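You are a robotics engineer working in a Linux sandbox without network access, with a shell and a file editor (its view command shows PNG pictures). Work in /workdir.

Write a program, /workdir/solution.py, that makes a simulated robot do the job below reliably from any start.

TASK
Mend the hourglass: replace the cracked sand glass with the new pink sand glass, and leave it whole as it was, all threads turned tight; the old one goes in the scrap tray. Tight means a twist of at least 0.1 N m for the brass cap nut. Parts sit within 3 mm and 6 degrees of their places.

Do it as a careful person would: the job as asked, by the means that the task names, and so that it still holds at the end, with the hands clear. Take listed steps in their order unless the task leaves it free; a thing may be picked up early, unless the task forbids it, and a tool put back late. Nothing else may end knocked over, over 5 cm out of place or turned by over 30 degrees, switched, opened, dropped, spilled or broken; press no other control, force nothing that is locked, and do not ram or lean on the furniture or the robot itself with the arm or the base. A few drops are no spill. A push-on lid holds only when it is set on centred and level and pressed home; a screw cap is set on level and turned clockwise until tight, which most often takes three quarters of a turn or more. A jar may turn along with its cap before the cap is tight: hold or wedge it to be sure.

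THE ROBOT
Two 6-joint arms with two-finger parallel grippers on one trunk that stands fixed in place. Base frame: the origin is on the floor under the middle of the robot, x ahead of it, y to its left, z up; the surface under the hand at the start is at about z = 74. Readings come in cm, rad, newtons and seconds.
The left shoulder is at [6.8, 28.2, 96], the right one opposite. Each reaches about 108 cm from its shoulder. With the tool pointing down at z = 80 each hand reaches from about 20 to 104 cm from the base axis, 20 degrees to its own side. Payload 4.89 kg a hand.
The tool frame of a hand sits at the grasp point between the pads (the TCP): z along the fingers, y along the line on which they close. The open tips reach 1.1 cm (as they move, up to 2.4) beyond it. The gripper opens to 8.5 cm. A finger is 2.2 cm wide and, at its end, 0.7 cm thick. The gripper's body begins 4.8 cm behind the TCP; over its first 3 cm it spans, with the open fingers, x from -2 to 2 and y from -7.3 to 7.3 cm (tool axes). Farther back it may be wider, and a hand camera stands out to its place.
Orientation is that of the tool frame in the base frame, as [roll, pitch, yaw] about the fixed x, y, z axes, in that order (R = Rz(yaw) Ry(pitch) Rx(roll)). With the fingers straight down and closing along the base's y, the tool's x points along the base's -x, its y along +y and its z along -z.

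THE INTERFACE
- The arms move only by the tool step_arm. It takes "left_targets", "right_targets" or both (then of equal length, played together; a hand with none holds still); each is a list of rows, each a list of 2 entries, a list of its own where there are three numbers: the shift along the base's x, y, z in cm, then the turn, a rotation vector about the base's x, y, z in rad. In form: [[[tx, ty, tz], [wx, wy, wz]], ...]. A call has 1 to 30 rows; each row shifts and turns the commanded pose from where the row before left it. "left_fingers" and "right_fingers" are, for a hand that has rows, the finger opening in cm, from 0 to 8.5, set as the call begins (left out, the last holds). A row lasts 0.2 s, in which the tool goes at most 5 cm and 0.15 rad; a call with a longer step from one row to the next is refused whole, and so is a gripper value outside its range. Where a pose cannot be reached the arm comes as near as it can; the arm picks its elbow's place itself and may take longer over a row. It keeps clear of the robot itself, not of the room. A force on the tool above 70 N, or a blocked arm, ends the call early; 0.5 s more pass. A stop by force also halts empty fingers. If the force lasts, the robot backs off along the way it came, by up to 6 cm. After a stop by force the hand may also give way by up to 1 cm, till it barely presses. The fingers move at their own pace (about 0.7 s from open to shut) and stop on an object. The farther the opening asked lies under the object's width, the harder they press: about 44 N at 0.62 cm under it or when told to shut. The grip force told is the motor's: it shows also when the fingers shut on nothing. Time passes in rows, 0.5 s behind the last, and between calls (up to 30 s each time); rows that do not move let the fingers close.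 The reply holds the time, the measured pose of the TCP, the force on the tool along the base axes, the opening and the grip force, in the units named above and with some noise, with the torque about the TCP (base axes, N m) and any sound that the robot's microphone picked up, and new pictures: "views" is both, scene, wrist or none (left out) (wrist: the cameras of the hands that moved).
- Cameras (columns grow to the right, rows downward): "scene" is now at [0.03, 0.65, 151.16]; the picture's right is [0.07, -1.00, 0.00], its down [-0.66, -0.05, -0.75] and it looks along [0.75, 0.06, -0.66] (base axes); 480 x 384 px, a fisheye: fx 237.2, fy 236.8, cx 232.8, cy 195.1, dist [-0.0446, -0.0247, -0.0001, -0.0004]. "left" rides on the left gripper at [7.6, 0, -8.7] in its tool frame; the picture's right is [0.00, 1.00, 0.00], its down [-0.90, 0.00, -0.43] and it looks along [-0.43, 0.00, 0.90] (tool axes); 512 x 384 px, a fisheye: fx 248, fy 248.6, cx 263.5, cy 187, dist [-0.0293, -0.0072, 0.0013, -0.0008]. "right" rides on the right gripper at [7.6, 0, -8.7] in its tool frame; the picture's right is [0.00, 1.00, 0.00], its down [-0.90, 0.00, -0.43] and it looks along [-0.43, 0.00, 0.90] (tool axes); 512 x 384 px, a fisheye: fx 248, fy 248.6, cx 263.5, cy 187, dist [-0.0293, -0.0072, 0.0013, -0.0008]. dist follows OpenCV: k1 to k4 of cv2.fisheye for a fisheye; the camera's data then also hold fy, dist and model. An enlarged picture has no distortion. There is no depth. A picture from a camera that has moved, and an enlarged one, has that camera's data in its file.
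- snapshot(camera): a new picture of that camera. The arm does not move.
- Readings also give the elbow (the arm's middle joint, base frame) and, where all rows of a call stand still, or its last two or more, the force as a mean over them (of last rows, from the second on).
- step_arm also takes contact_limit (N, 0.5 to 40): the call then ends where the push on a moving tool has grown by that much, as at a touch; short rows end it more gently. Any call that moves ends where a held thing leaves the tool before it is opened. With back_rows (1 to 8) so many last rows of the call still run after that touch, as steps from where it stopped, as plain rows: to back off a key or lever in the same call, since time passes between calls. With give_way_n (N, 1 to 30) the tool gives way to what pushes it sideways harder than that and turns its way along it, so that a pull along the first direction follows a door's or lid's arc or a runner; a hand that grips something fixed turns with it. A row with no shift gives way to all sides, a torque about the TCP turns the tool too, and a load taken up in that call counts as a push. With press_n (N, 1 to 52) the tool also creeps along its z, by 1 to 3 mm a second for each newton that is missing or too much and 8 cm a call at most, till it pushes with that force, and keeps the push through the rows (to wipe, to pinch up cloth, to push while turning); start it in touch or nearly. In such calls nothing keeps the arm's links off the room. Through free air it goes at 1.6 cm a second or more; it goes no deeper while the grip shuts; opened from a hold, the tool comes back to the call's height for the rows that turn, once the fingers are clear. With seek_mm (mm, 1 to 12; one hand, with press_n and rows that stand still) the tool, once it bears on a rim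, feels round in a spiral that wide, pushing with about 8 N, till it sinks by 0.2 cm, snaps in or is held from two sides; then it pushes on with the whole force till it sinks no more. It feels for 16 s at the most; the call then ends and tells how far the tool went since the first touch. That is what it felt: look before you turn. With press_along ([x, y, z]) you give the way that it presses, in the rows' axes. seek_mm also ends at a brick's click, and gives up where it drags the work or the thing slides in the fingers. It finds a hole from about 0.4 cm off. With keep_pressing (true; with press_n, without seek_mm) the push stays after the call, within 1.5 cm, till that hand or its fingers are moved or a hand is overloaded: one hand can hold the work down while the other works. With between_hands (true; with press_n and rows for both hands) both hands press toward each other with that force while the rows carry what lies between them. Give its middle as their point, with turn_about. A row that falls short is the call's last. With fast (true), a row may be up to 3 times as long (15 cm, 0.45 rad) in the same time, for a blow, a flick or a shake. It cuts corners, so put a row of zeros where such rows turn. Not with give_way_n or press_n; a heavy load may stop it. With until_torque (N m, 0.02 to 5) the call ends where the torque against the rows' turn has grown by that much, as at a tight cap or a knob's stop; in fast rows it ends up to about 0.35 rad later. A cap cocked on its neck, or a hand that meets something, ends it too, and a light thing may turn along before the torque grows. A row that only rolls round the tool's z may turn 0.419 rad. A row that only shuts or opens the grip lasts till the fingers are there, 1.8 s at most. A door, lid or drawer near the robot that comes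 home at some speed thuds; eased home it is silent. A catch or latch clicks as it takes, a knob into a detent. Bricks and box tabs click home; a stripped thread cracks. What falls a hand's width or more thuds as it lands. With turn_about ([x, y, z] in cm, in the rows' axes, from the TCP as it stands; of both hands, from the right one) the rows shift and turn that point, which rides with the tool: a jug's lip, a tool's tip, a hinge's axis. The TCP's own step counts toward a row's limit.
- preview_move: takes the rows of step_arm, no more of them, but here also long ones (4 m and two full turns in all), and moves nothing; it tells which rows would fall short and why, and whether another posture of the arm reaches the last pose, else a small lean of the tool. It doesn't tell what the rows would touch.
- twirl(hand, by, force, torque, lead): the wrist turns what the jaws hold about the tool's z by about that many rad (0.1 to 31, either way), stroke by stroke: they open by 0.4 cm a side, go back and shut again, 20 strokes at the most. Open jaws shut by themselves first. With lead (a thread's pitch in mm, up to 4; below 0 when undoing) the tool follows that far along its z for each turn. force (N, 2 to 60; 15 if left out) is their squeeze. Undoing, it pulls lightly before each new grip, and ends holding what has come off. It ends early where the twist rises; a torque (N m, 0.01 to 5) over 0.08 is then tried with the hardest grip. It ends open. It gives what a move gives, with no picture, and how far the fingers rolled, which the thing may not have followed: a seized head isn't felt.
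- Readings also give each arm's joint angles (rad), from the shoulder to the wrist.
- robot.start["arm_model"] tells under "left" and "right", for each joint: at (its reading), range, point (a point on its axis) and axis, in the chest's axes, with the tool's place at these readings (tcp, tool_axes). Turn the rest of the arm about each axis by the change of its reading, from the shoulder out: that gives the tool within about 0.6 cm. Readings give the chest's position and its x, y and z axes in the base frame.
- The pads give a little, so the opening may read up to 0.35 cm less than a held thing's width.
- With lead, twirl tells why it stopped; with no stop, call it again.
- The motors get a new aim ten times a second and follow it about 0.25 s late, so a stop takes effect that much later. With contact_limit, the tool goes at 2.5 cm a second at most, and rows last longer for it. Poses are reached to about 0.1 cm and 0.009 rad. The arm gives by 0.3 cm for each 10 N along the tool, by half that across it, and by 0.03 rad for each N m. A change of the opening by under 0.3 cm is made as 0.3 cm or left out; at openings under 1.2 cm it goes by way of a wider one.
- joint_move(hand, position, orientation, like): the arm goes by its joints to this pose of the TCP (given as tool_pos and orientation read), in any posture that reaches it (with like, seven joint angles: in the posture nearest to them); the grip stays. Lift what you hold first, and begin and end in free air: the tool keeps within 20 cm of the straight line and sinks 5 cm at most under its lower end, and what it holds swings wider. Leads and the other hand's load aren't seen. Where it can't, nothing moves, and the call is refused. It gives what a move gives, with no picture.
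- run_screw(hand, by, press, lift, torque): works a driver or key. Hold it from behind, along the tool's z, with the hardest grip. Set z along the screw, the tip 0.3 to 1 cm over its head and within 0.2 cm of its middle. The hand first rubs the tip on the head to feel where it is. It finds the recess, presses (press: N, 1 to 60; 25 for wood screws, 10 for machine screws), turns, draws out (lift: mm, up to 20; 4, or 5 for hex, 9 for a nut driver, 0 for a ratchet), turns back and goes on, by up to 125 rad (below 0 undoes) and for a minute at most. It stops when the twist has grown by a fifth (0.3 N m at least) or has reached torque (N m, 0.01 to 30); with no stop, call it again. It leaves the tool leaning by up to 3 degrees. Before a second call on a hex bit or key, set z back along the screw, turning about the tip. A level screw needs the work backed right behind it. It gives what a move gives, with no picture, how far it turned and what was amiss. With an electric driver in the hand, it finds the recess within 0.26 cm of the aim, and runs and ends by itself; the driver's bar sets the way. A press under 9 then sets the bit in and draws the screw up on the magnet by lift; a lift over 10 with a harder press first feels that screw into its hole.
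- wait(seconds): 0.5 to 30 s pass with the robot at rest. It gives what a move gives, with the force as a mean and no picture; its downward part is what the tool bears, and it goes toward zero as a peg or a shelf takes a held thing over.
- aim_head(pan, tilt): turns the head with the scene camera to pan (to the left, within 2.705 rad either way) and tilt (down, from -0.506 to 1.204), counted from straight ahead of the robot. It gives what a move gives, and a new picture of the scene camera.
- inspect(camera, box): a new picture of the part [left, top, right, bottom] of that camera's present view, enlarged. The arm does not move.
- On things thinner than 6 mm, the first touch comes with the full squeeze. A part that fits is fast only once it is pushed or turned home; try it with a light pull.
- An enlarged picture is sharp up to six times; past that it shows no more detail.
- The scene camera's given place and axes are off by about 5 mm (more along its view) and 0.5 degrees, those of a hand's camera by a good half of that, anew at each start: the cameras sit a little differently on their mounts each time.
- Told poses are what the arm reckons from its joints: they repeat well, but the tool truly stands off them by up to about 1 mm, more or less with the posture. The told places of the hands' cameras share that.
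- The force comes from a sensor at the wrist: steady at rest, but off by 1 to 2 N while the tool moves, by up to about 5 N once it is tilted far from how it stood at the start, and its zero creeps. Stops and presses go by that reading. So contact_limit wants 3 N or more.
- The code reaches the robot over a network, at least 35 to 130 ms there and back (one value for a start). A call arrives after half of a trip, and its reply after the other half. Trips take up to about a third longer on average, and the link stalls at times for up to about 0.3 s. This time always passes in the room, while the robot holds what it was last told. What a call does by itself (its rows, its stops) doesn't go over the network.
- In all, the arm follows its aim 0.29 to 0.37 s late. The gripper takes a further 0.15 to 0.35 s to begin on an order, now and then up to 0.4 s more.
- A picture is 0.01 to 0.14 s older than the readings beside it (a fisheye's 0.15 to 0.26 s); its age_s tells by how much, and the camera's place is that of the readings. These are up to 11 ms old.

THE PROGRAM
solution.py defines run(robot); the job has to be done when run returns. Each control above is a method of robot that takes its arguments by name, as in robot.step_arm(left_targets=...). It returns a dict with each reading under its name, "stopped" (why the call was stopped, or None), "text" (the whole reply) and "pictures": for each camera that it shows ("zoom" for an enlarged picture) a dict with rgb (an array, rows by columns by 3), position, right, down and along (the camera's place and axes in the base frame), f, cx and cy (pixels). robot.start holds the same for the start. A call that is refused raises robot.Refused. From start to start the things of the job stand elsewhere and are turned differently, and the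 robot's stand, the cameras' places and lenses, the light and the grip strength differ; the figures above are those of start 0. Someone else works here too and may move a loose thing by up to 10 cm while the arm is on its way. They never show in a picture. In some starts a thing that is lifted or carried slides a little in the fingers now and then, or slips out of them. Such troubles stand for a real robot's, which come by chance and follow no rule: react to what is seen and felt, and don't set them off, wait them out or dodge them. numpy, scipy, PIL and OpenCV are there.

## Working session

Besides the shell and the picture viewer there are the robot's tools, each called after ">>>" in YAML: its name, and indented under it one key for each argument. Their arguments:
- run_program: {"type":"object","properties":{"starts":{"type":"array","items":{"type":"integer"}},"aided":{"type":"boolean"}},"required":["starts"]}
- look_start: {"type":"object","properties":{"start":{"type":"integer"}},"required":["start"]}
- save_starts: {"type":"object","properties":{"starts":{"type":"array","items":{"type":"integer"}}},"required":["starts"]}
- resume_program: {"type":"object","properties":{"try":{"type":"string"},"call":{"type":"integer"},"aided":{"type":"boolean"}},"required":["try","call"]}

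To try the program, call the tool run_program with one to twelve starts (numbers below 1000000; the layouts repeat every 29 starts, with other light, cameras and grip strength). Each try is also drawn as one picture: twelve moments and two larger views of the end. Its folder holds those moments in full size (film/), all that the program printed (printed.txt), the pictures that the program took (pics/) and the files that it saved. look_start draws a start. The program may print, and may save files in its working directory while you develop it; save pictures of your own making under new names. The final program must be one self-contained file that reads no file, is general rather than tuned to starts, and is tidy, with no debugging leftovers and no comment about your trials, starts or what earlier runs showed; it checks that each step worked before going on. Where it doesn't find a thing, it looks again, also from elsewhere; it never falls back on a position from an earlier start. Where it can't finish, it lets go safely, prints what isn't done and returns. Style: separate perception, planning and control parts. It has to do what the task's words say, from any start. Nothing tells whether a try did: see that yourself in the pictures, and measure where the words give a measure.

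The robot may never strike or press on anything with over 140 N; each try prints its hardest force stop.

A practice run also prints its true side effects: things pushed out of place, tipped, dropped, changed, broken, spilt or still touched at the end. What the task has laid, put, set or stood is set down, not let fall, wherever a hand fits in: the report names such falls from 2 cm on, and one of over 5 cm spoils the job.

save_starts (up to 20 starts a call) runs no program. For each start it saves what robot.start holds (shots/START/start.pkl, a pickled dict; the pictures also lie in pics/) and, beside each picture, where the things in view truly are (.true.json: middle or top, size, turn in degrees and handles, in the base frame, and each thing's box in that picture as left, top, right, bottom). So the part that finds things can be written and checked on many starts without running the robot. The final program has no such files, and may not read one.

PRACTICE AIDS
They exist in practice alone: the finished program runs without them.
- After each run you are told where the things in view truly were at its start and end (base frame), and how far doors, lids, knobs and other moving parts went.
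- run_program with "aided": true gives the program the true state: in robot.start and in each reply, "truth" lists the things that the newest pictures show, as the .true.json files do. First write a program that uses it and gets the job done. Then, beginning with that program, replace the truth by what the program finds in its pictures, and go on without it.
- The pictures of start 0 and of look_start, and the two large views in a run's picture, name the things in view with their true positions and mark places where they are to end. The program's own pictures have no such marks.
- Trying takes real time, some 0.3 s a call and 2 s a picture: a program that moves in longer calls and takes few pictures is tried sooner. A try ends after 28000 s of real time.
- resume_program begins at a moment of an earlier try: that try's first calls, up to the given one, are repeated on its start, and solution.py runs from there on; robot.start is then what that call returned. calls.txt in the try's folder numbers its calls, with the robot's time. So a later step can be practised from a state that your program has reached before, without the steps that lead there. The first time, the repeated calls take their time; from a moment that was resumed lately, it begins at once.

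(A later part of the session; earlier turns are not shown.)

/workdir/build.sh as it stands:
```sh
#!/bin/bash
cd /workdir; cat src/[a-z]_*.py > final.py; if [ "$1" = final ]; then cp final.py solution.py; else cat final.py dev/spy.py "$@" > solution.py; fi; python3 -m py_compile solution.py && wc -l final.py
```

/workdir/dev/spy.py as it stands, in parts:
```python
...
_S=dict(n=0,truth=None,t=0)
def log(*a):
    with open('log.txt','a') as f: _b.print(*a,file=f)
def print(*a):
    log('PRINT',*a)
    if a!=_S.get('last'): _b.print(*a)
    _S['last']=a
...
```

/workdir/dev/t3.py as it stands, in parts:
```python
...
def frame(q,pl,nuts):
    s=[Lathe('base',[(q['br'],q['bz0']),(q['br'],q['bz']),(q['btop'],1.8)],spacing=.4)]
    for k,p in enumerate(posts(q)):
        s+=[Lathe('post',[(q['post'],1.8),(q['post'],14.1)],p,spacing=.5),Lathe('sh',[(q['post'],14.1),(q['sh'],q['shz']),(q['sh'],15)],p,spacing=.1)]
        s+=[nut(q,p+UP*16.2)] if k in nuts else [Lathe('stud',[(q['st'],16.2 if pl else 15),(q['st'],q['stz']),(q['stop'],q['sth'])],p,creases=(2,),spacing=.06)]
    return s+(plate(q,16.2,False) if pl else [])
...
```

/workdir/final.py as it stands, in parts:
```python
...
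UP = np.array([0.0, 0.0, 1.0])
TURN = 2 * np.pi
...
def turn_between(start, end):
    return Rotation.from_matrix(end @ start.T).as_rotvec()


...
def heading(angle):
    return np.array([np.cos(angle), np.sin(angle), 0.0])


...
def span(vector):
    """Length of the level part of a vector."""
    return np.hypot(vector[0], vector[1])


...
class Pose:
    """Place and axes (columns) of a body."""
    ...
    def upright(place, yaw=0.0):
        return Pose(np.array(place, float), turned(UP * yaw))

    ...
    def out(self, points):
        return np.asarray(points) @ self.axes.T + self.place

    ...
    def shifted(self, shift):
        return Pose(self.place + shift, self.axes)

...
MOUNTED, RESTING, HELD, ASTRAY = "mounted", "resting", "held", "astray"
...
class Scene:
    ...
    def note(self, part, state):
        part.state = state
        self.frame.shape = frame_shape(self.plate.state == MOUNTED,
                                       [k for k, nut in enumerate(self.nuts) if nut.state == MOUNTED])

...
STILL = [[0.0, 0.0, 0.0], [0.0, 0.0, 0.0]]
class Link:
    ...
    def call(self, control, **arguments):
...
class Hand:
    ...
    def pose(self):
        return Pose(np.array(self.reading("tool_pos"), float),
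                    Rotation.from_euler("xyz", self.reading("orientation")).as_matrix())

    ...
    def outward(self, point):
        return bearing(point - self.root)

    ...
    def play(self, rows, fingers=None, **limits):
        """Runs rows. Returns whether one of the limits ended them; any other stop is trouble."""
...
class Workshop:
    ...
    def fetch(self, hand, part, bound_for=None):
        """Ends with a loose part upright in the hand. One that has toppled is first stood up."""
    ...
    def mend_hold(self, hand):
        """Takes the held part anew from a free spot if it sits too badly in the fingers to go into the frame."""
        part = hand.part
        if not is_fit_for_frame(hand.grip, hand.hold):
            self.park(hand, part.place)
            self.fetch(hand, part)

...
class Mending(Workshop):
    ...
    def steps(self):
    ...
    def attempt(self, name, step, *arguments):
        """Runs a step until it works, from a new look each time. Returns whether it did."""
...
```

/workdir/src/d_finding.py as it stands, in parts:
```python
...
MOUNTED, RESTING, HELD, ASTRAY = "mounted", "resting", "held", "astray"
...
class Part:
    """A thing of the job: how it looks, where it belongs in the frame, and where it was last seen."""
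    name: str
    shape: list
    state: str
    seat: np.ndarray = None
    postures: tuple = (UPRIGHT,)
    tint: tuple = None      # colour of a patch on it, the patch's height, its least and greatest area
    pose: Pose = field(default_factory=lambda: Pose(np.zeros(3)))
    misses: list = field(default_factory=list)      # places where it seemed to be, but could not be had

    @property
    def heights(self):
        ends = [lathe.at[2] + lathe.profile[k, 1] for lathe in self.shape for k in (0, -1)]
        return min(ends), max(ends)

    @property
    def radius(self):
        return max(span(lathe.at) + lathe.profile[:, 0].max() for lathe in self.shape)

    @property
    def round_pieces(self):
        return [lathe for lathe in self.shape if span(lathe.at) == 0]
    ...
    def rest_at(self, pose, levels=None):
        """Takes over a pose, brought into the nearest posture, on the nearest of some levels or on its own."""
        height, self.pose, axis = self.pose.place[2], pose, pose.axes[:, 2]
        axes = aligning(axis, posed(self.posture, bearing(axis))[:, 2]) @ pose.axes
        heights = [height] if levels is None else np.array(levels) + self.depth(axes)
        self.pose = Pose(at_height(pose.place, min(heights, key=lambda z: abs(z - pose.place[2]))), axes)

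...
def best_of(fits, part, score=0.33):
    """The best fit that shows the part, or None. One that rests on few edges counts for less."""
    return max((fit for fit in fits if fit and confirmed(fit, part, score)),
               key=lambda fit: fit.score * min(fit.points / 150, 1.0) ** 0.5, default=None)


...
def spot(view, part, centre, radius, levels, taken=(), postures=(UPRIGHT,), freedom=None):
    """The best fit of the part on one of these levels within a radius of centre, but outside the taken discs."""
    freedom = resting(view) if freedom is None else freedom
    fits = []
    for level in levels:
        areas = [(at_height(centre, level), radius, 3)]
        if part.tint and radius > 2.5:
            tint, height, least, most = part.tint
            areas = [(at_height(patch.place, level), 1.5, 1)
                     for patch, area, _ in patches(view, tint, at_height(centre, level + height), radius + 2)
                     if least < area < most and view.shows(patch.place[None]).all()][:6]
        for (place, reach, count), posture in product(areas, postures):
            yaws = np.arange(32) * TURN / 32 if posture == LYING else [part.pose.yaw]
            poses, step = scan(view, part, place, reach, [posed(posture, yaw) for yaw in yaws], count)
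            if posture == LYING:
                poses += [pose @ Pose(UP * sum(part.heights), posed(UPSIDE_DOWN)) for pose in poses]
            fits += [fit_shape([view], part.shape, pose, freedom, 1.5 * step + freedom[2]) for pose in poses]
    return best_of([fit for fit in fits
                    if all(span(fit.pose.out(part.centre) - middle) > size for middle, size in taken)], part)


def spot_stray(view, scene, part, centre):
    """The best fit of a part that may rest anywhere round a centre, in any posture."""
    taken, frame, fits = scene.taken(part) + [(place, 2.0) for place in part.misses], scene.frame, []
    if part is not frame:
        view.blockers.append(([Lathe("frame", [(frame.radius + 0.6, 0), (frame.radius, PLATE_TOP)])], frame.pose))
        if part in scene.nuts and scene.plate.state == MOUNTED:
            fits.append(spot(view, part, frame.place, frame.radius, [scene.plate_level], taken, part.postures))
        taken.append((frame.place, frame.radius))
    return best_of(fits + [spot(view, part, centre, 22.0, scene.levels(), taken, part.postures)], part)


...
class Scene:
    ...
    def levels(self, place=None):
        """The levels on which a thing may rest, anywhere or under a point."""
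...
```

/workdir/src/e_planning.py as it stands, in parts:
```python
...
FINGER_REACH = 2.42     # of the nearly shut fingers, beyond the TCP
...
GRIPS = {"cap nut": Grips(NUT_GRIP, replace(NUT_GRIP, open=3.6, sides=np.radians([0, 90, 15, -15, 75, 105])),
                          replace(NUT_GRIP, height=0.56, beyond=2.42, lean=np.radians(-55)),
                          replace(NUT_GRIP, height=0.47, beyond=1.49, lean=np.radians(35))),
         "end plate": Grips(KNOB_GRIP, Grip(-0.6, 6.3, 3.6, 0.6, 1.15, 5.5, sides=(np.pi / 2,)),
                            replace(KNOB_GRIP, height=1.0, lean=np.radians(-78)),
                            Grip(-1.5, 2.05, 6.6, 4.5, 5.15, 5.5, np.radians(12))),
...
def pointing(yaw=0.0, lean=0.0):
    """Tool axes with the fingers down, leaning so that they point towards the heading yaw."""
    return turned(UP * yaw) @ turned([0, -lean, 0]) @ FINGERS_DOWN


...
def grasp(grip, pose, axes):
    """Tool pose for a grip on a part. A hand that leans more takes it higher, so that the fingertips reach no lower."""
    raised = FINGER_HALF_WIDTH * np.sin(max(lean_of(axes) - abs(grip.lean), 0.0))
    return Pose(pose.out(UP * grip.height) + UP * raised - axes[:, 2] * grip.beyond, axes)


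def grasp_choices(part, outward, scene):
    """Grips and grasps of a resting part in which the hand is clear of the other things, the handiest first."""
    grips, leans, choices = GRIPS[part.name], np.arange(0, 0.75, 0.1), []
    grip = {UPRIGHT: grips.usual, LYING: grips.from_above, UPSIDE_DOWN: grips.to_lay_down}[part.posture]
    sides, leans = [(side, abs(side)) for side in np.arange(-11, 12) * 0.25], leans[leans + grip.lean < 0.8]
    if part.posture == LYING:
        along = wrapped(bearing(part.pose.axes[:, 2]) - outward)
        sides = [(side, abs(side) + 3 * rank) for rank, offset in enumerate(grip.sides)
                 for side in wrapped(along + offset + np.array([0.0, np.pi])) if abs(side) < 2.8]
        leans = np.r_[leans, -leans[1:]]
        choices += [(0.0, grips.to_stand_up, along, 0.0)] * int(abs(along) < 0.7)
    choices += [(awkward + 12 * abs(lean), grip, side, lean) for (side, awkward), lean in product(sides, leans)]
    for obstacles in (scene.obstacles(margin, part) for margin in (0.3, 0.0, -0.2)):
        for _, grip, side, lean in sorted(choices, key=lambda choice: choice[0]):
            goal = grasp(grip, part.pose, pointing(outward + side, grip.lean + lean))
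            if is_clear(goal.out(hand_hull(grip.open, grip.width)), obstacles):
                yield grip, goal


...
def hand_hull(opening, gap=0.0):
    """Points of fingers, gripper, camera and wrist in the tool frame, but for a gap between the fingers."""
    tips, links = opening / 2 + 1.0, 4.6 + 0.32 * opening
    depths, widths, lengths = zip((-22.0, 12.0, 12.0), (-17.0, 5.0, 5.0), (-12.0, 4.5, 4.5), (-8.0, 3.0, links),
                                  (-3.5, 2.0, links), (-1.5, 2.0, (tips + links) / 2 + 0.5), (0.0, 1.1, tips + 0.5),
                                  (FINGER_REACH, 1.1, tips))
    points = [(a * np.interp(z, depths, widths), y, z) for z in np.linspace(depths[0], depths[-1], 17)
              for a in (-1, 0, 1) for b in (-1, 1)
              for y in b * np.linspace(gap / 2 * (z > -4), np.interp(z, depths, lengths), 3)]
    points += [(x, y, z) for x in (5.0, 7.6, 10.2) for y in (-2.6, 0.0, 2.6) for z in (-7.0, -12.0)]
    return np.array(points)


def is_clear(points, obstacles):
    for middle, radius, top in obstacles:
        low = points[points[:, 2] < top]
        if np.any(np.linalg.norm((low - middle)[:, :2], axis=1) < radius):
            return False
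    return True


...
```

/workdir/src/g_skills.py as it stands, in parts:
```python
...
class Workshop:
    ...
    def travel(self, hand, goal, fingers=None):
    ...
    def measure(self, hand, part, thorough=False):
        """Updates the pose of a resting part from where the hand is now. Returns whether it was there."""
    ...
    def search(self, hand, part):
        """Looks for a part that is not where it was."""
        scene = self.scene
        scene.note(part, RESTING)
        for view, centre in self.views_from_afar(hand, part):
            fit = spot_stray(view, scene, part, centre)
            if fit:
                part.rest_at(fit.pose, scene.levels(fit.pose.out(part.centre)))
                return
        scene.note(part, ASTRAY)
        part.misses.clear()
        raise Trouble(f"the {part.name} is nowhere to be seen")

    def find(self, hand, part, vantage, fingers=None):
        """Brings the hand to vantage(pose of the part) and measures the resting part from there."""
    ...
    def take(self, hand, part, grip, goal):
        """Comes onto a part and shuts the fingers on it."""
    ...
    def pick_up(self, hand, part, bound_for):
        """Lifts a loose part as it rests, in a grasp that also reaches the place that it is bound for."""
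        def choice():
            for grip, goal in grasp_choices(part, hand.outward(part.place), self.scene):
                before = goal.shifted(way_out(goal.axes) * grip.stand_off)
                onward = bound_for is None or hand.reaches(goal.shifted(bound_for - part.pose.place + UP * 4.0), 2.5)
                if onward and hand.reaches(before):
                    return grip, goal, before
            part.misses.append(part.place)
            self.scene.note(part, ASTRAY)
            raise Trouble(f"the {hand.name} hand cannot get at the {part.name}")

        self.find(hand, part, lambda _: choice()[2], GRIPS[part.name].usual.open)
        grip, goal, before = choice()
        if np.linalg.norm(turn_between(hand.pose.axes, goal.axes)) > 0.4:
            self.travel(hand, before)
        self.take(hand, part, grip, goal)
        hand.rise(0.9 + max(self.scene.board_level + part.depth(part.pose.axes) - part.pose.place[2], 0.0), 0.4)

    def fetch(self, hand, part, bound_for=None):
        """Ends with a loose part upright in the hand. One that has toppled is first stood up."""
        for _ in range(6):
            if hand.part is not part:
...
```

View /tmp/a.png

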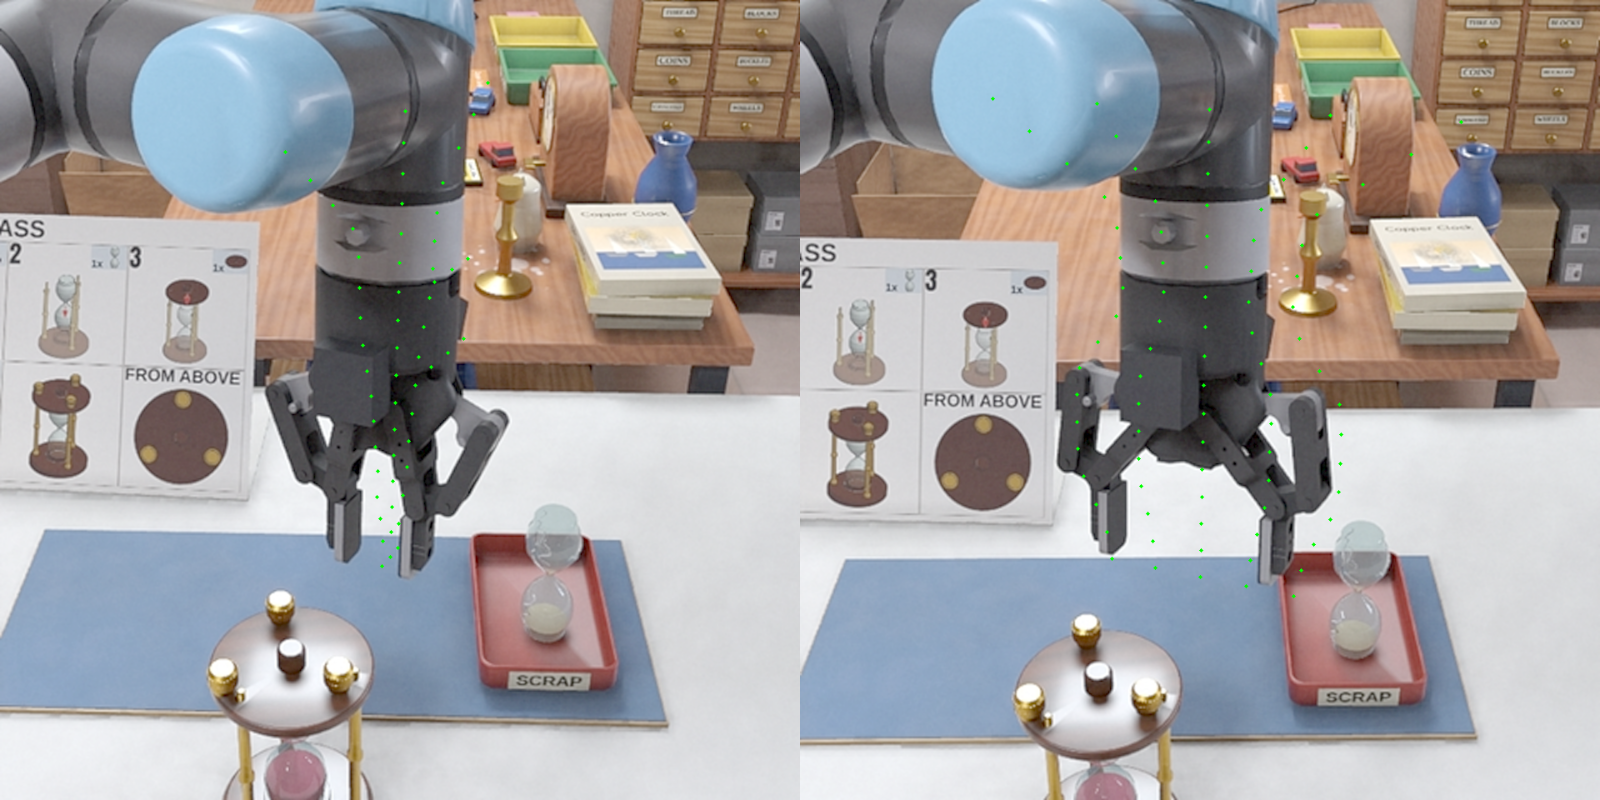

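```bash
cd /workdir && python - <<'E'
def sub(f,a,b,n=1):
    s=open(f).read(); assert s.count(a)==n,(f,a,s.count(a)); open(f,'w').write(s.replace(a,b))
P='src/e_planning.py'; G='src/g_skills.py'; D='src/d_finding.py'
sub(P,'''    depths, widths, lengths = zip((-22.0, 12.0, 12.0), (-17.0, 5.0, 5.0), (-12.0, 4.5, 4.5), (-8.0, 3.0, links),
                                  (-3.5, 2.0, links), (-1.5, 2.0, (tips + links) / 2 + 0.5), (0.0, 1.1, tips + 0.5),
                                  (FINGER_REACH, 1.1, tips))
''','''    depths, widths, lengths = zip((-22.0, 12.0, 12.0), (-17.0, 5.0, 5.0), (-12.0, 4.5, 4.5), (-7.5, 4.4, links),
                                  (-5.5, 2.2, links), (-3.5, 2.0, links), (-1.5, 2.0, (tips + links) / 2 + 0.5),
                                  (0.0, 1.1, tips + 0.5), (FINGER_REACH, 1.1, tips))
''')
sub(P,'''    for obstacles in (scene.obstacles(margin, part) for margin in (0.3, 0.0, -0.2)):
        for _, grip, side, lean in sorted(choices, key=lambda choice: choice[0]):
            goal = grasp(grip, part.pose, pointing(outward + side, grip.lean + lean))
            if is_clear(goal.out(hand_hull(grip.open, grip.width)), obstacles):
                yield grip, goal
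''','''    for margin, off_centre in product((0.3, 0.0, -0.2), (0.0, 0.5, -0.5)):
        obstacles = scene.obstacles(margin, part)
        for _, grip, side, lean in sorted(choices, key=lambda choice: choice[0]):
            goal = grasp(grip, part.pose, pointing(outward + side, grip.lean + lean))
            goal = goal.shifted(off_centre * heading(outward + side))
            is_new = all(np.linalg.norm(turn_between(goal.axes, axes)) > 0.22 for axes in part.foiled)
            if is_new and is_clear(goal.out(hand_hull(grip.open, grip.width)), obstacles):
                yield grip, goal
''')
sub(D,'''    misses: list = field(default_factory=list)      # places where it seemed to be, but could not be had
''','''    misses: list = field(default_factory=list)      # places where it seemed to be, but could not be had
    foiled: list = field(default_factory=list)      # tool axes with which the hand did not get at it

    def start_afresh(self):
        self.misses, self.foiled = [], []
''')
sub(D,'''    return best_of([fit for fit in fits
                    if all(span(fit.pose.out(part.centre) - middle) > size for middle, size in taken)], part)
''','''    places = (fit.pose.out(part.centre) for fit in fits)
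    return best_of([fit for fit, place in zip(fits, places) if span(place - centre) < radius + 1.0
                    and all(span(place - middle) > size for middle, size in taken)], part)
''')
sub(D,"fits.append(spot(view, part, frame.place, frame.radius, [scene.plate_level], taken, part.postures))",
      "fits.append(spot(view, part, frame.place, frame.radius - 1.0, [scene.plate_level], taken, part.postures))")
sub(G,"part.misses.clear()","part.start_afresh()",2)
sub(G,'''                part.rest_at(fit.pose, scene.levels(fit.pose.out(part.centre)))
                return
''','''                part.rest_at(fit.pose, scene.levels(fit.pose.out(part.centre)))
                if view.tool is None or self.measure(hand, part, thorough=True):
                    return
''')
sub(G,'''        self.find(hand, part, lambda _: choice()[2], GRIPS[part.name].usual.open)
        grip, goal, before = choice()
        if np.linalg.norm(turn_between(hand.pose.axes, goal.axes)) > 0.4:
            self.travel(hand, before)
        self.take(hand, part, grip, goal)
''','''        try:
            self.find(hand, part, lambda _: choice()[2], GRIPS[part.name].usual.open)
            grip, goal, before = choice()
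            if np.linalg.norm(turn_between(hand.pose.axes, goal.axes)) > 0.4:
                self.travel(hand, before)
            self.take(hand, part, grip, goal)
        except Trouble:
            part.foiled += [hand.pose.axes] * (part.state == RESTING)
            raise
''')
E
time python dev/g1.py
```

```text
top 0.0 [np.float64(1.0), np.float64(1.0), np.float64(1.0)]
top 1.6 [np.float64(1.0), np.float64(1.0), np.float64(0.95)]
top 3.1 [np.float64(1.0), np.float64(1.0), np.float64(0.975)]
side 0.0 [np.float64(1.0)]
side 1.6 [np.float64(1.0)]
side 3.1 [np.float64(1.0)]
real	0m8.623s
user	0m8.699s
sys	0m0.080s
```

```bash
cd /workdir && cat dev/sc_common.py - > dev/sc6.py <<'E'
def scenario(j,steps):
    s=j.scene; s.frame.pose=Pose.upright([62.2,7.0,74.05],np.radians(15)); s.note(s.plate,MOUNTED)
    s.note(s.nuts[0],MOUNTED); s.note(s.nuts[1],MOUNTED); n=s.nuts[2]; n.pose=Pose(np.array([60,3.5,94.])); s.note(n,ASTRAY); h=j.left
    j.link.call('inspect',camera=h.name,box=[200,150,330,280])
    def rec(label):
        t=_S['t']; j.attempt(label,j.look_at_nut,n); T=[(x['centre'],x.get('tilt')) for x in _S['truth'] if 'nut' in x['name']][-1]
        ok=j.attempt(label,lambda:(j.fetch(h,n),j.mend_hold(h))); print(label,T,ok,round(_S['t']-t)); return ok
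    if not rec('first'): return
    rng=np.random.default_rng(SEED)
    for k in range(9):
        f=s.frame.pose.place; a=rng.uniform(0,TURN); out=h.outward(f)
        try:
            if k%3:
                a=out+np.pi+rng.uniform(-2.4,2.4)
                j.travel(h,Pose(f+9.6*heading(a)+UP*rng.uniform(6,10),pointing(a+np.pi,0.6)))
            else: j.travel(h,Pose(f+2.6*heading(a)+UP*21.0-1.3*heading(out),pointing(out,0.95)))
            h.play([STILL]*4,h.grip.open+0.6)
        except Trouble as t: log('DROPPED',t)
        j.link.call('wait',seconds=2)
        if not rec(f'drop {k}'): return
    for st in steps[3:]:
        if not j.attempt(*st): print('FAILED',st[0]); return
    print('done')
SEED=1
E
python dev/res.py 041_start107 11 dev/sc6.py
```

```text
1842 final.py
put the end plate on call 427
```

>>> resume_program:
  try: "042_start107"
  call: 722
  aided: true

```text
start 107: the program ran to its end; ended at 4306 s after 1827 calls; force stops 0; side effects: hourglass nut2 on the floor; hourglass lid is still touched; picture: runs/045_start107/film.png
truly, at the start (base frame, cm): hourglass frame middle [80.5, 6.0, 83.2], turned -90.0 degrees; pink sand glass middle [86.5, 19.0, 81.2], turned -90.0 degrees; hourglass end plate middle [80.5, 6.0, 90.7], turned -90.0 degrees; brass cap nut middle [85.2, 6.0, 91.9], turned -90.0 degrees; brass cap nut middle [78.2, 10.0, 91.9], turned -90.0 degrees; cracked sand glass middle [80.5, 6.0, 83.0], turned -90.0 degrees; scrap tray top [83.5, -14.0, 75.1], turned -90.0 degrees
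truly, at the end (base frame, cm): hourglass frame middle [62.3, 6.0, 84.1], turned -70.0 degrees; pink sand glass middle [62.3, 6.1, 83.9], turned -114.0 degrees; hourglass end plate middle [62.3, 6.1, 91.6], turned -70.0 degrees; brass cap nut middle [66.7, 7.7, 92.8], turned 166.0 degrees; brass cap nut middle [45.1, 11.4, 1.0], turned 48.0 degrees; brass cap nut middle [61.5, 1.4, 92.8], turned -85.0 degrees; cracked sand glass middle [82.0, -14.5, 81.6], turned -129.0 degrees; scrap tray top [83.5, -14.0, 75.1], turned -90.0 degrees; blue work board middle [83.5, 6.0, 74.3], turned -90.0 degrees; scrap tray middle [83.5, -14.0, 76.2], turned -90.0 degrees
first ([60.0, 3.5, 91.2], 0) True 1353
drop 0 ([60.0, 3.5, 91.2], 0) True 40
drop 1 ([69.1, 18.5, 75.0], 90) True 197
drop 2 ([52.5, 10.9, 75.0], 90) True 122
Trouble in 'drop 3': the cap nut is nowhere to be seen.
drop 3 ([59.7, 8.9, 91.2], 90) True 453
Trouble in 'drop 4': something is in the hand's way.
drop 4 ([68.6, 10.4, 75.0], 90) True 138
drop 5 ([63.7, 25.7, 75.0], 90) True 125
Trouble in 'drop 6': the cap nut is nowhere to be seen.
drop 6 ([58.8, 11.7, 91.2], 180) True 967
drop 7 ([68.3, 18.2, 75.0], 90) True 126
Trouble in 'drop 8': the fingers came down on the cap nut.
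Trouble in 'drop 8': the cap nut has left the fingers.
drop 8 ([63.2, 14.0, 75.2], 57) True 338
Trouble in 'put the hourglass back': the hourglass cannot be made out in the fingers.
FAILED put the hourglass back
```

```bash
cd /workdir && awk '/== STEP drop 3/{f=1} /== STEP drop 4/{exit} f' runs/045_start107/log.txt | awk '!/FIT/ || ($0 ~ /s=0\.[4-9]/)' | grep -v -E "travel|preview" | sed -E 's/frame \[[^|]*\| pink[^|]*\| plate[^|]*\|//; s/\| cracked.*//; s/err= //' | cut -c1-170 | head -100
```

```text
== STEP drop 3 1760.1
[260] view_round.look.enlarge ZOOM {'camera': 'left', 'box': [221, 88, 428, 294]}
   T  nut [66.6, 8.2, 91.2] 161.0 0 | nut [45.1, 11.4, 1.0] 48.0 90 | nut [59.7, 8.9, 91.2] 55.0 90 
   FIT base [62.27  7.12 74.1 ] yaw 14.8 tilt 0.3 d=[0.04 0.03 0.06] s=0.40 w=3.2 base:0.78 knob:0.48 nut1:0.06 plate:0.65 post2:0.08 stud2:0.54
[261] view_round.look.enlarge ZOOM {'camera': 'left', 'box': [218, 152, 308, 242]}
   T  nut [66.6, 8.2, 91.2] 161.0 0 | nut [45.1, 11.4, 1.0] 48.0 90 | nut [59.7, 8.9, 91.2] 55.0 90 
   NUTHEIGHT None
== STEP drop 3 1767.6
[265] view_round.look.enlarge ZOOM {'camera': 'left', 'box': [141, 25, 388, 272]}
   T  nut [66.6, 8.2, 91.2] 161.0 0 | nut [45.1, 11.4, 1.0] 48.0 90 | nut [59.7, 8.9, 91.2] 55.0 90 
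[268] view_round.look.enlarge ZOOM {'camera': 'left', 'box': [138, 26, 385, 273]}
   T  nut [66.6, 8.2, 91.2] 161.0 0 | nut [45.1, 11.4, 1.0] 48.0 90 | nut [59.7, 8.9, 91.2] 55.0 90 
[269] view_round.look.enlarge ZOOM {'camera': 'left', 'box': [222, 162, 312, 252]}
   T  nut [66.6, 8.2, 91.2] 161.0 0 | nut [45.1, 11.4, 1.0] 48.0 90 | nut [59.7, 8.9, 91.2] 55.0 90 
   FIT nut [60.63  8.44 91.29] yaw 145.2 tilt 90.0 d=[0.01 0.01 0.  ] s=0.41 w=8.5 nut:0.41
[272] view_round.look.enlarge ZOOM {'camera': 'left', 'box': [139, 25, 385, 270]}
   T  nut [66.6, 8.2, 91.2] 161.0 0 | nut [45.1, 11.4, 1.0] 48.0 90 | nut [59.7, 8.9, 91.2] 55.0 90 
   FIT nut [60.65  8.48 91.29] yaw 146.2 tilt 90.0 d=[-0.09  0.02  0.  ] s=0.43 w=8.5 nut:0.43
   FIT nut [59.    9.6  91.29] yaw -33.9 tilt 90.0 d=[-0.08  0.03 -0.  ] s=0.42 w=8.5 nut:0.42
   FIT nut [59.96  8.99 92.24] yaw -166.2 tilt 180.0 d=[ 0.02 -0.14  0.  ] s=0.41 w=8.5 nut:0.41
[273] view_round.look.enlarge ZOOM {'camera': 'left', 'box': [217, 161, 307, 251]}
   T  nut [66.6, 8.2, 91.2] 161.0 0 | nut [45.1, 11.4, 1.0] 48.0 90 | nut [59.7, 8.9, 91.2] 55.0 90 
   FIT nut [60.69  8.63 91.29] yaw -35.0 tilt 90.0 d=[-0.04 -0.05  0.  ] s=0.48 w=8.5 nut:0.48
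   FIT nut [59.05  9.77 91.29] yaw -34.2 tilt 90.0 d=[-0.02 -0.02  0.  ] s=0.46 w=8.5 nut:0.46
[278] view_round.look.enlarge ZOOM {'camera': 'left', 'box': [217, 140, 307, 230]}
   T  nut [66.6, 8.2, 91.2] 161.0 0 | nut [45.1, 11.4, 1.0] 48.0 90 | nut [59.7, 8.9, 91.2] 55.0 90 
[282] view_round.look.enlarge ZOOM {'camera': 'left', 'box': [141, 25, 387, 271]}
   T  nut [66.6, 8.2, 91.2] 161.0 0 | nut [45.1, 11.4, 1.0] 48.0 90 | nut [59.7, 8.9, 91.2] 55.0 90 
[285] view_round.look.enlarge ZOOM {'camera': 'left', 'box': [139, 25, 386, 272]}
   T  nut [66.6, 8.2, 91.2] 161.0 0 | nut [45.1, 11.4, 1.0] 48.0 90 | nut [59.7, 8.9, 91.2] 55.0 90 
[288] view_round.look.enlarge ZOOM {'camera': 'left', 'box': [139, 25, 385, 271]}
   T  nut [66.6, 8.2, 91.2] 161.0 0 | nut [45.1, 11.4, 1.0] 48.0 90 | nut [59.7, 8.9, 91.2] 55.0 90 
   FIT nut [58.91  8.84 91.29] yaw -167.9 tilt 90.0 d=[-0.01 -0.2   0.  ] s=0.40 w=8.5 nut:0.40
   FIT nut [60.97  9.4  91.29] yaw 10.0 tilt 90.0 d=[ 0.09 -0.03 -0.  ] s=0.41 w=8.5 nut:0.41
   FIT nut [59.99  8.99 92.24] yaw -124.3 tilt 180.0 d=[ 0.09 -0.08  0.  ] s=0.42 w=8.5 nut:0.42
[291] view_round.look.enlarge ZOOM {'camera': 'left', 'box': [142, 25, 387, 271]}
   T  nut [66.6, 8.2, 91.2] 161.0 0 | nut [45.1, 11.4, 1.0] 48.0 90 | nut [59.7, 8.9, 91.2] 55.0 90 
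[295] view_round.look.enlarge ZOOM {'camera': 'left', 'box': [138, 24, 384, 270]}
   T  nut [66.6, 8.2, 91.2] 161.0 0 | nut [45.1, 11.4, 1.0] 48.0 90 | nut [59.7, 8.9, 91.2] 55.0 90 
   FIT nut [60.07  9.2  92.24] yaw -124.3 tilt 180.0 d=[-0.05  0.02  0.  ] s=0.41 w=8.5 nut:0.41
[298] view_round.look.enlarge ZOOM {'camera': 'left', 'box': [140, 25, 387, 271]}
   T  nut [66.6, 8.2, 91.2] 161.0 0 | nut [45.1, 11.4, 1.0] 48.0 90 | nut [59.7, 8.9, 91.2] 55.0 90 
   FIT nut [60.68  8.48 91.29] yaw -34.6 tilt 90.0 d=[0.01 0.04 0.  ] s=0.43 w=8.5 nut:0.43
[301] view_round.look.enlarge ZOOM {'camera': 'left', 'box': [139, 25, 387, 272]}
   T  nut [66.6, 8.2, 91.2] 161.0 0 | nut [45.1, 11.4, 1.0] 48.0 90 | nut [59.7, 8.9, 91.2] 55.0 90 
   FIT nut [60.69  8.66 91.29] yaw -34.0 tilt 90.0 d=[ 0.01  0.07 -0.  ] s=0.55 w=8.5 nut:0.55
   FIT nut [59.03  9.76 91.29] yaw 146.6 tilt 90.0 d=[ 0.02  0.05 -0.  ] s=0.47 w=8.5 nut:0.47
   FIT nut [59.93  8.96 92.24] yaw -124.3 tilt 180.0 d=[ 0.07 -0.13 -0.  ] s=0.41 w=8.5 nut:0.41
[306] view_round.look.enlarge ZOOM {'camera': 'left', 'box': [139, 26, 387, 274]}
   T  nut [66.6, 8.2, 91.2] 161.0 0 | nut [45.1, 11.4, 1.0] 48.0 90 | nut [59.7, 8.9, 91.2] 55.0 90 
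[309] view_round.look.enlarge ZOOM {'camera': 'left', 'box': [140, 24, 387, 271]}
   T  nut [66.6, 8.2, 91.2] 161.0 0 | nut [45.1, 11.4, 1.0] 48.0 90 | nut [59.7, 8.9, 91.2] 55.0 90 
[319] view_round.look.enlarge ZOOM {'camera': 'left', 'box': [150, 98, 374, 322]}
   T  nut [66.6, 8.2, 91.2] 161.0 0 | nut [45.1, 11.4, 1.0] 48.0 90 | nut [59.7, 8.9, 91.2] 55.0 90 
[323] views_from_afar.look.enlarge ZOOM {'camera': 'scene', 'box': [140, 115, 331, 306]}
   T  nut [66.6, 8.2, 91.2] 161.0 0 | nut [45.1, 11.4, 1.0] 48.0 90 | nut [59.7, 8.9, 91.2] 55.0 90 
   FIT nut [63.79  7.62 91.19] yaw -78.3 tilt 90.0 d=[-0.06 -0.09 -0.1 ] s=0.43 w=0.0 nut:0.43
   FIT nut [63.45  9.82 91.23] yaw 100.1 tilt 90.0 d=[-0.01  0.15 -0.06] s=0.40 w=0.0 nut:0.40
   FIT nut [59.38  9.52 90.14] yaw 55.7 tilt 0.0 d=[ 0.1  -0.13 -0.1 ] s=0.49 w=0.0 nut:0.49
   FIT nut [58.44 10.23 91.19] yaw -22.3 tilt 90.0 d=[-0.15  0.11 -0.1 ] s=0.52 w=0.0 nut:0.52
   FIT nut [60.33  9.46 91.24] yaw 157.4 tilt 90.0 d=[-0.1   0.11 -0.05] s=0.47 w=0.0 nut:0.47
   FIT nut [59.6   9.65 92.38] yaw -124.3 tilt 180.0 d=[ 0.31 -0.    0.14] s=0.50 w=0.0 nut:0.50
[328] view_round.look.enlarge ZOOM {'camera': 'left', 'box': [217, 142, 307, 232]}
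   T  nut [66.6, 8.2, 91.2] 161.0 0 | nut [45.1, 11.4, 1.0] 48.0 90 | nut [59.7, 8.9, 91.2] 55.0 90 
[332] view_round.look.enlarge ZOOM {'camera': 'left', 'box': [140, 25, 386, 271]}
   T  nut [66.6, 8.2, 91.2] 161.0 0 | nut [45.1, 11.4, 1.0] 48.0 90 | nut [59.7, 8.9, 91.2] 55.0 90 
[335] view_round.look.enlarge ZOOM {'camera': 'left', 'box': [141, 25, 388, 272]}
   T  nut [66.6, 8.2, 91.2] 161.0 0 | nut [45.1, 11.4, 1.0] 48.0 90 | nut [59.7, 8.9, 91.2] 55.0 90 
[338] view_round.look.enlarge ZOOM {'camera': 'left', 'box': [136, 25, 383, 271]}
   T  nut [66.6, 8.2, 91.2] 161.0 0 | nut [45.1, 11.4, 1.0] 48.0 90 | nut [59.7, 8.9, 91.2] 55.0 90 
[341] view_round.look.enlarge ZOOM {'camera': 'left', 'box': [142, 26, 388, 271]}
   T  nut [66.6, 8.2, 91.2] 161.0 0 | nut [45.1, 11.4, 1.0] 48.0 90 | nut [59.7, 8.9, 91.2] 55.0 90 
   FIT nut [59.59  8.78 92.24] yaw 11.9 tilt 180.0 d=[-0.07 -0.35 -0.  ] s=0.42 w=8.5 nut:0.42
[345] view_round.look.enlarge ZOOM {'camera': 'left', 'box': [137, 25, 383, 271]}
   T  nut [66.6, 8.2, 91.2] 161.0 0 | nut [45.1, 11.4, 1.0] 48.0 90 | nut [59.7, 8.9, 91.2] 55.0 90 
[348] view_round.look.enlarge ZOOM {'camera': 'left', 'box': [141, 27, 388, 273]}
   T  nut [66.6, 8.2, 91.2] 161.0 0 | nut [45.1, 11.4, 1.0] 48.0 90 | nut [59.7, 8.9, 91.2] 55.0 90 
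   FIT nut [60.68  8.48 91.29] yaw 145.9 tilt 90.0 d=[ 0.02 -0.04  0.  ] s=0.41 w=8.5 nut:0.41
[351] view_round.look.enlarge ZOOM {'camera': 'left', 'box': [138, 24, 386, 271]}
   T  nut [66.6, 8.2, 91.2] 161.0 0 | nut [45.1, 11.4, 1.0] 48.0 90 | nut [59.7, 8.9, 91.2] 55.0 90 
[356] view_round.look.enlarge ZOOM {'camera': 'left', 'box': [140, 24, 388, 272]}
   T  nut [66.6, 8.2, 91.2] 161.0 0 | nut [45.1, 11.4, 1.0] 48.0 90 | nut [59.7, 8.9, 91.2] 55.0 90 
[359] view_round.look.enlarge ZOOM {'camera': 'left', 'box': [140, 24, 387, 270]}
   T  nut [66.6, 8.2, 91.2] 161.0 0 | nut [45.1, 11.4, 1.0] 48.0 90 | nut [59.7, 8.9, 91.2] 55.0 90 
[369] view_round.look.enlarge ZOOM {'camera': 'left', 'box': [150, 97, 374, 321]}
   T  nut [66.6, 8.2, 91.2] 161.0 0 | nut [45.1, 11.4, 1.0] 48.0 90 | nut [59.7, 8.9, 91.2] 55.0 90 
[373] views_from_afar.look.enlarge ZOOM {'camera': 'scene', 'box': [136, 117, 327, 308]}
   T  nut [66.6, 8.2, 91.2] 161.0 0 | nut [45.1, 11.4, 1.0] 48.0 90 | nut [59.7, 8.9, 91.2] 55.0 90 
   FIT nut [63.83  7.6  91.21] yaw -78.3 tilt 90.0 d=[-0.   -0.11 -0.08] s=0.42 w=0.0 nut:0.42
   FIT nut [63.45  9.84 91.27] yaw 100.2 tilt 90.0 d=[ 0.02  0.17 -0.02] s=0.41 w=0.0 nut:0.41
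   FIT nut [63.91  9.14 92.19] yaw 11.9 tilt 180.0 d=[-0.12  0.25 -0.05] s=0.40 w=0.0 nut:0.40
   FIT nut [59.43  9.51 90.12] yaw -168.1 tilt 0.0 d=[ 0.04 -0.11 -0.12] s=0.52 w=0.0 nut:0.52
   FIT nut [57.2   9.5  91.41] yaw 11.7 tilt 90.0 d=[0.22 0.11 0.12] s=0.60 w=0.0 nut:0.60
   FIT nut [59.19  9.9  91.45] yaw 10.7 tilt 90.0 d=[0.25 0.12 0.16] s=0.42 w=0.0 nut:0.42
   FIT nut [56.52  9.58 91.95] yaw 11.9 tilt 180.0 d=[-0.4  -0.45 -0.29] s=0.48 w=0.0 nut:0.48
TB search < find < pick_up < fetch < <lambda> < st
PRINT Trouble in 'drop 3': the cap nut is nowhere to be seen.
== STEP drop 3 1934.5
[376] view_round.look.enlarge ZOOM {'camera': 'left', 'box': [140, 25, 387, 271]}
   T  nut [66.6, 8.2, 91.2] 161.0 0 | nut [45.1, 11.4, 1.0] 48.0 90 | nut [59.7, 8.9, 91.2] 55.0 90 
```

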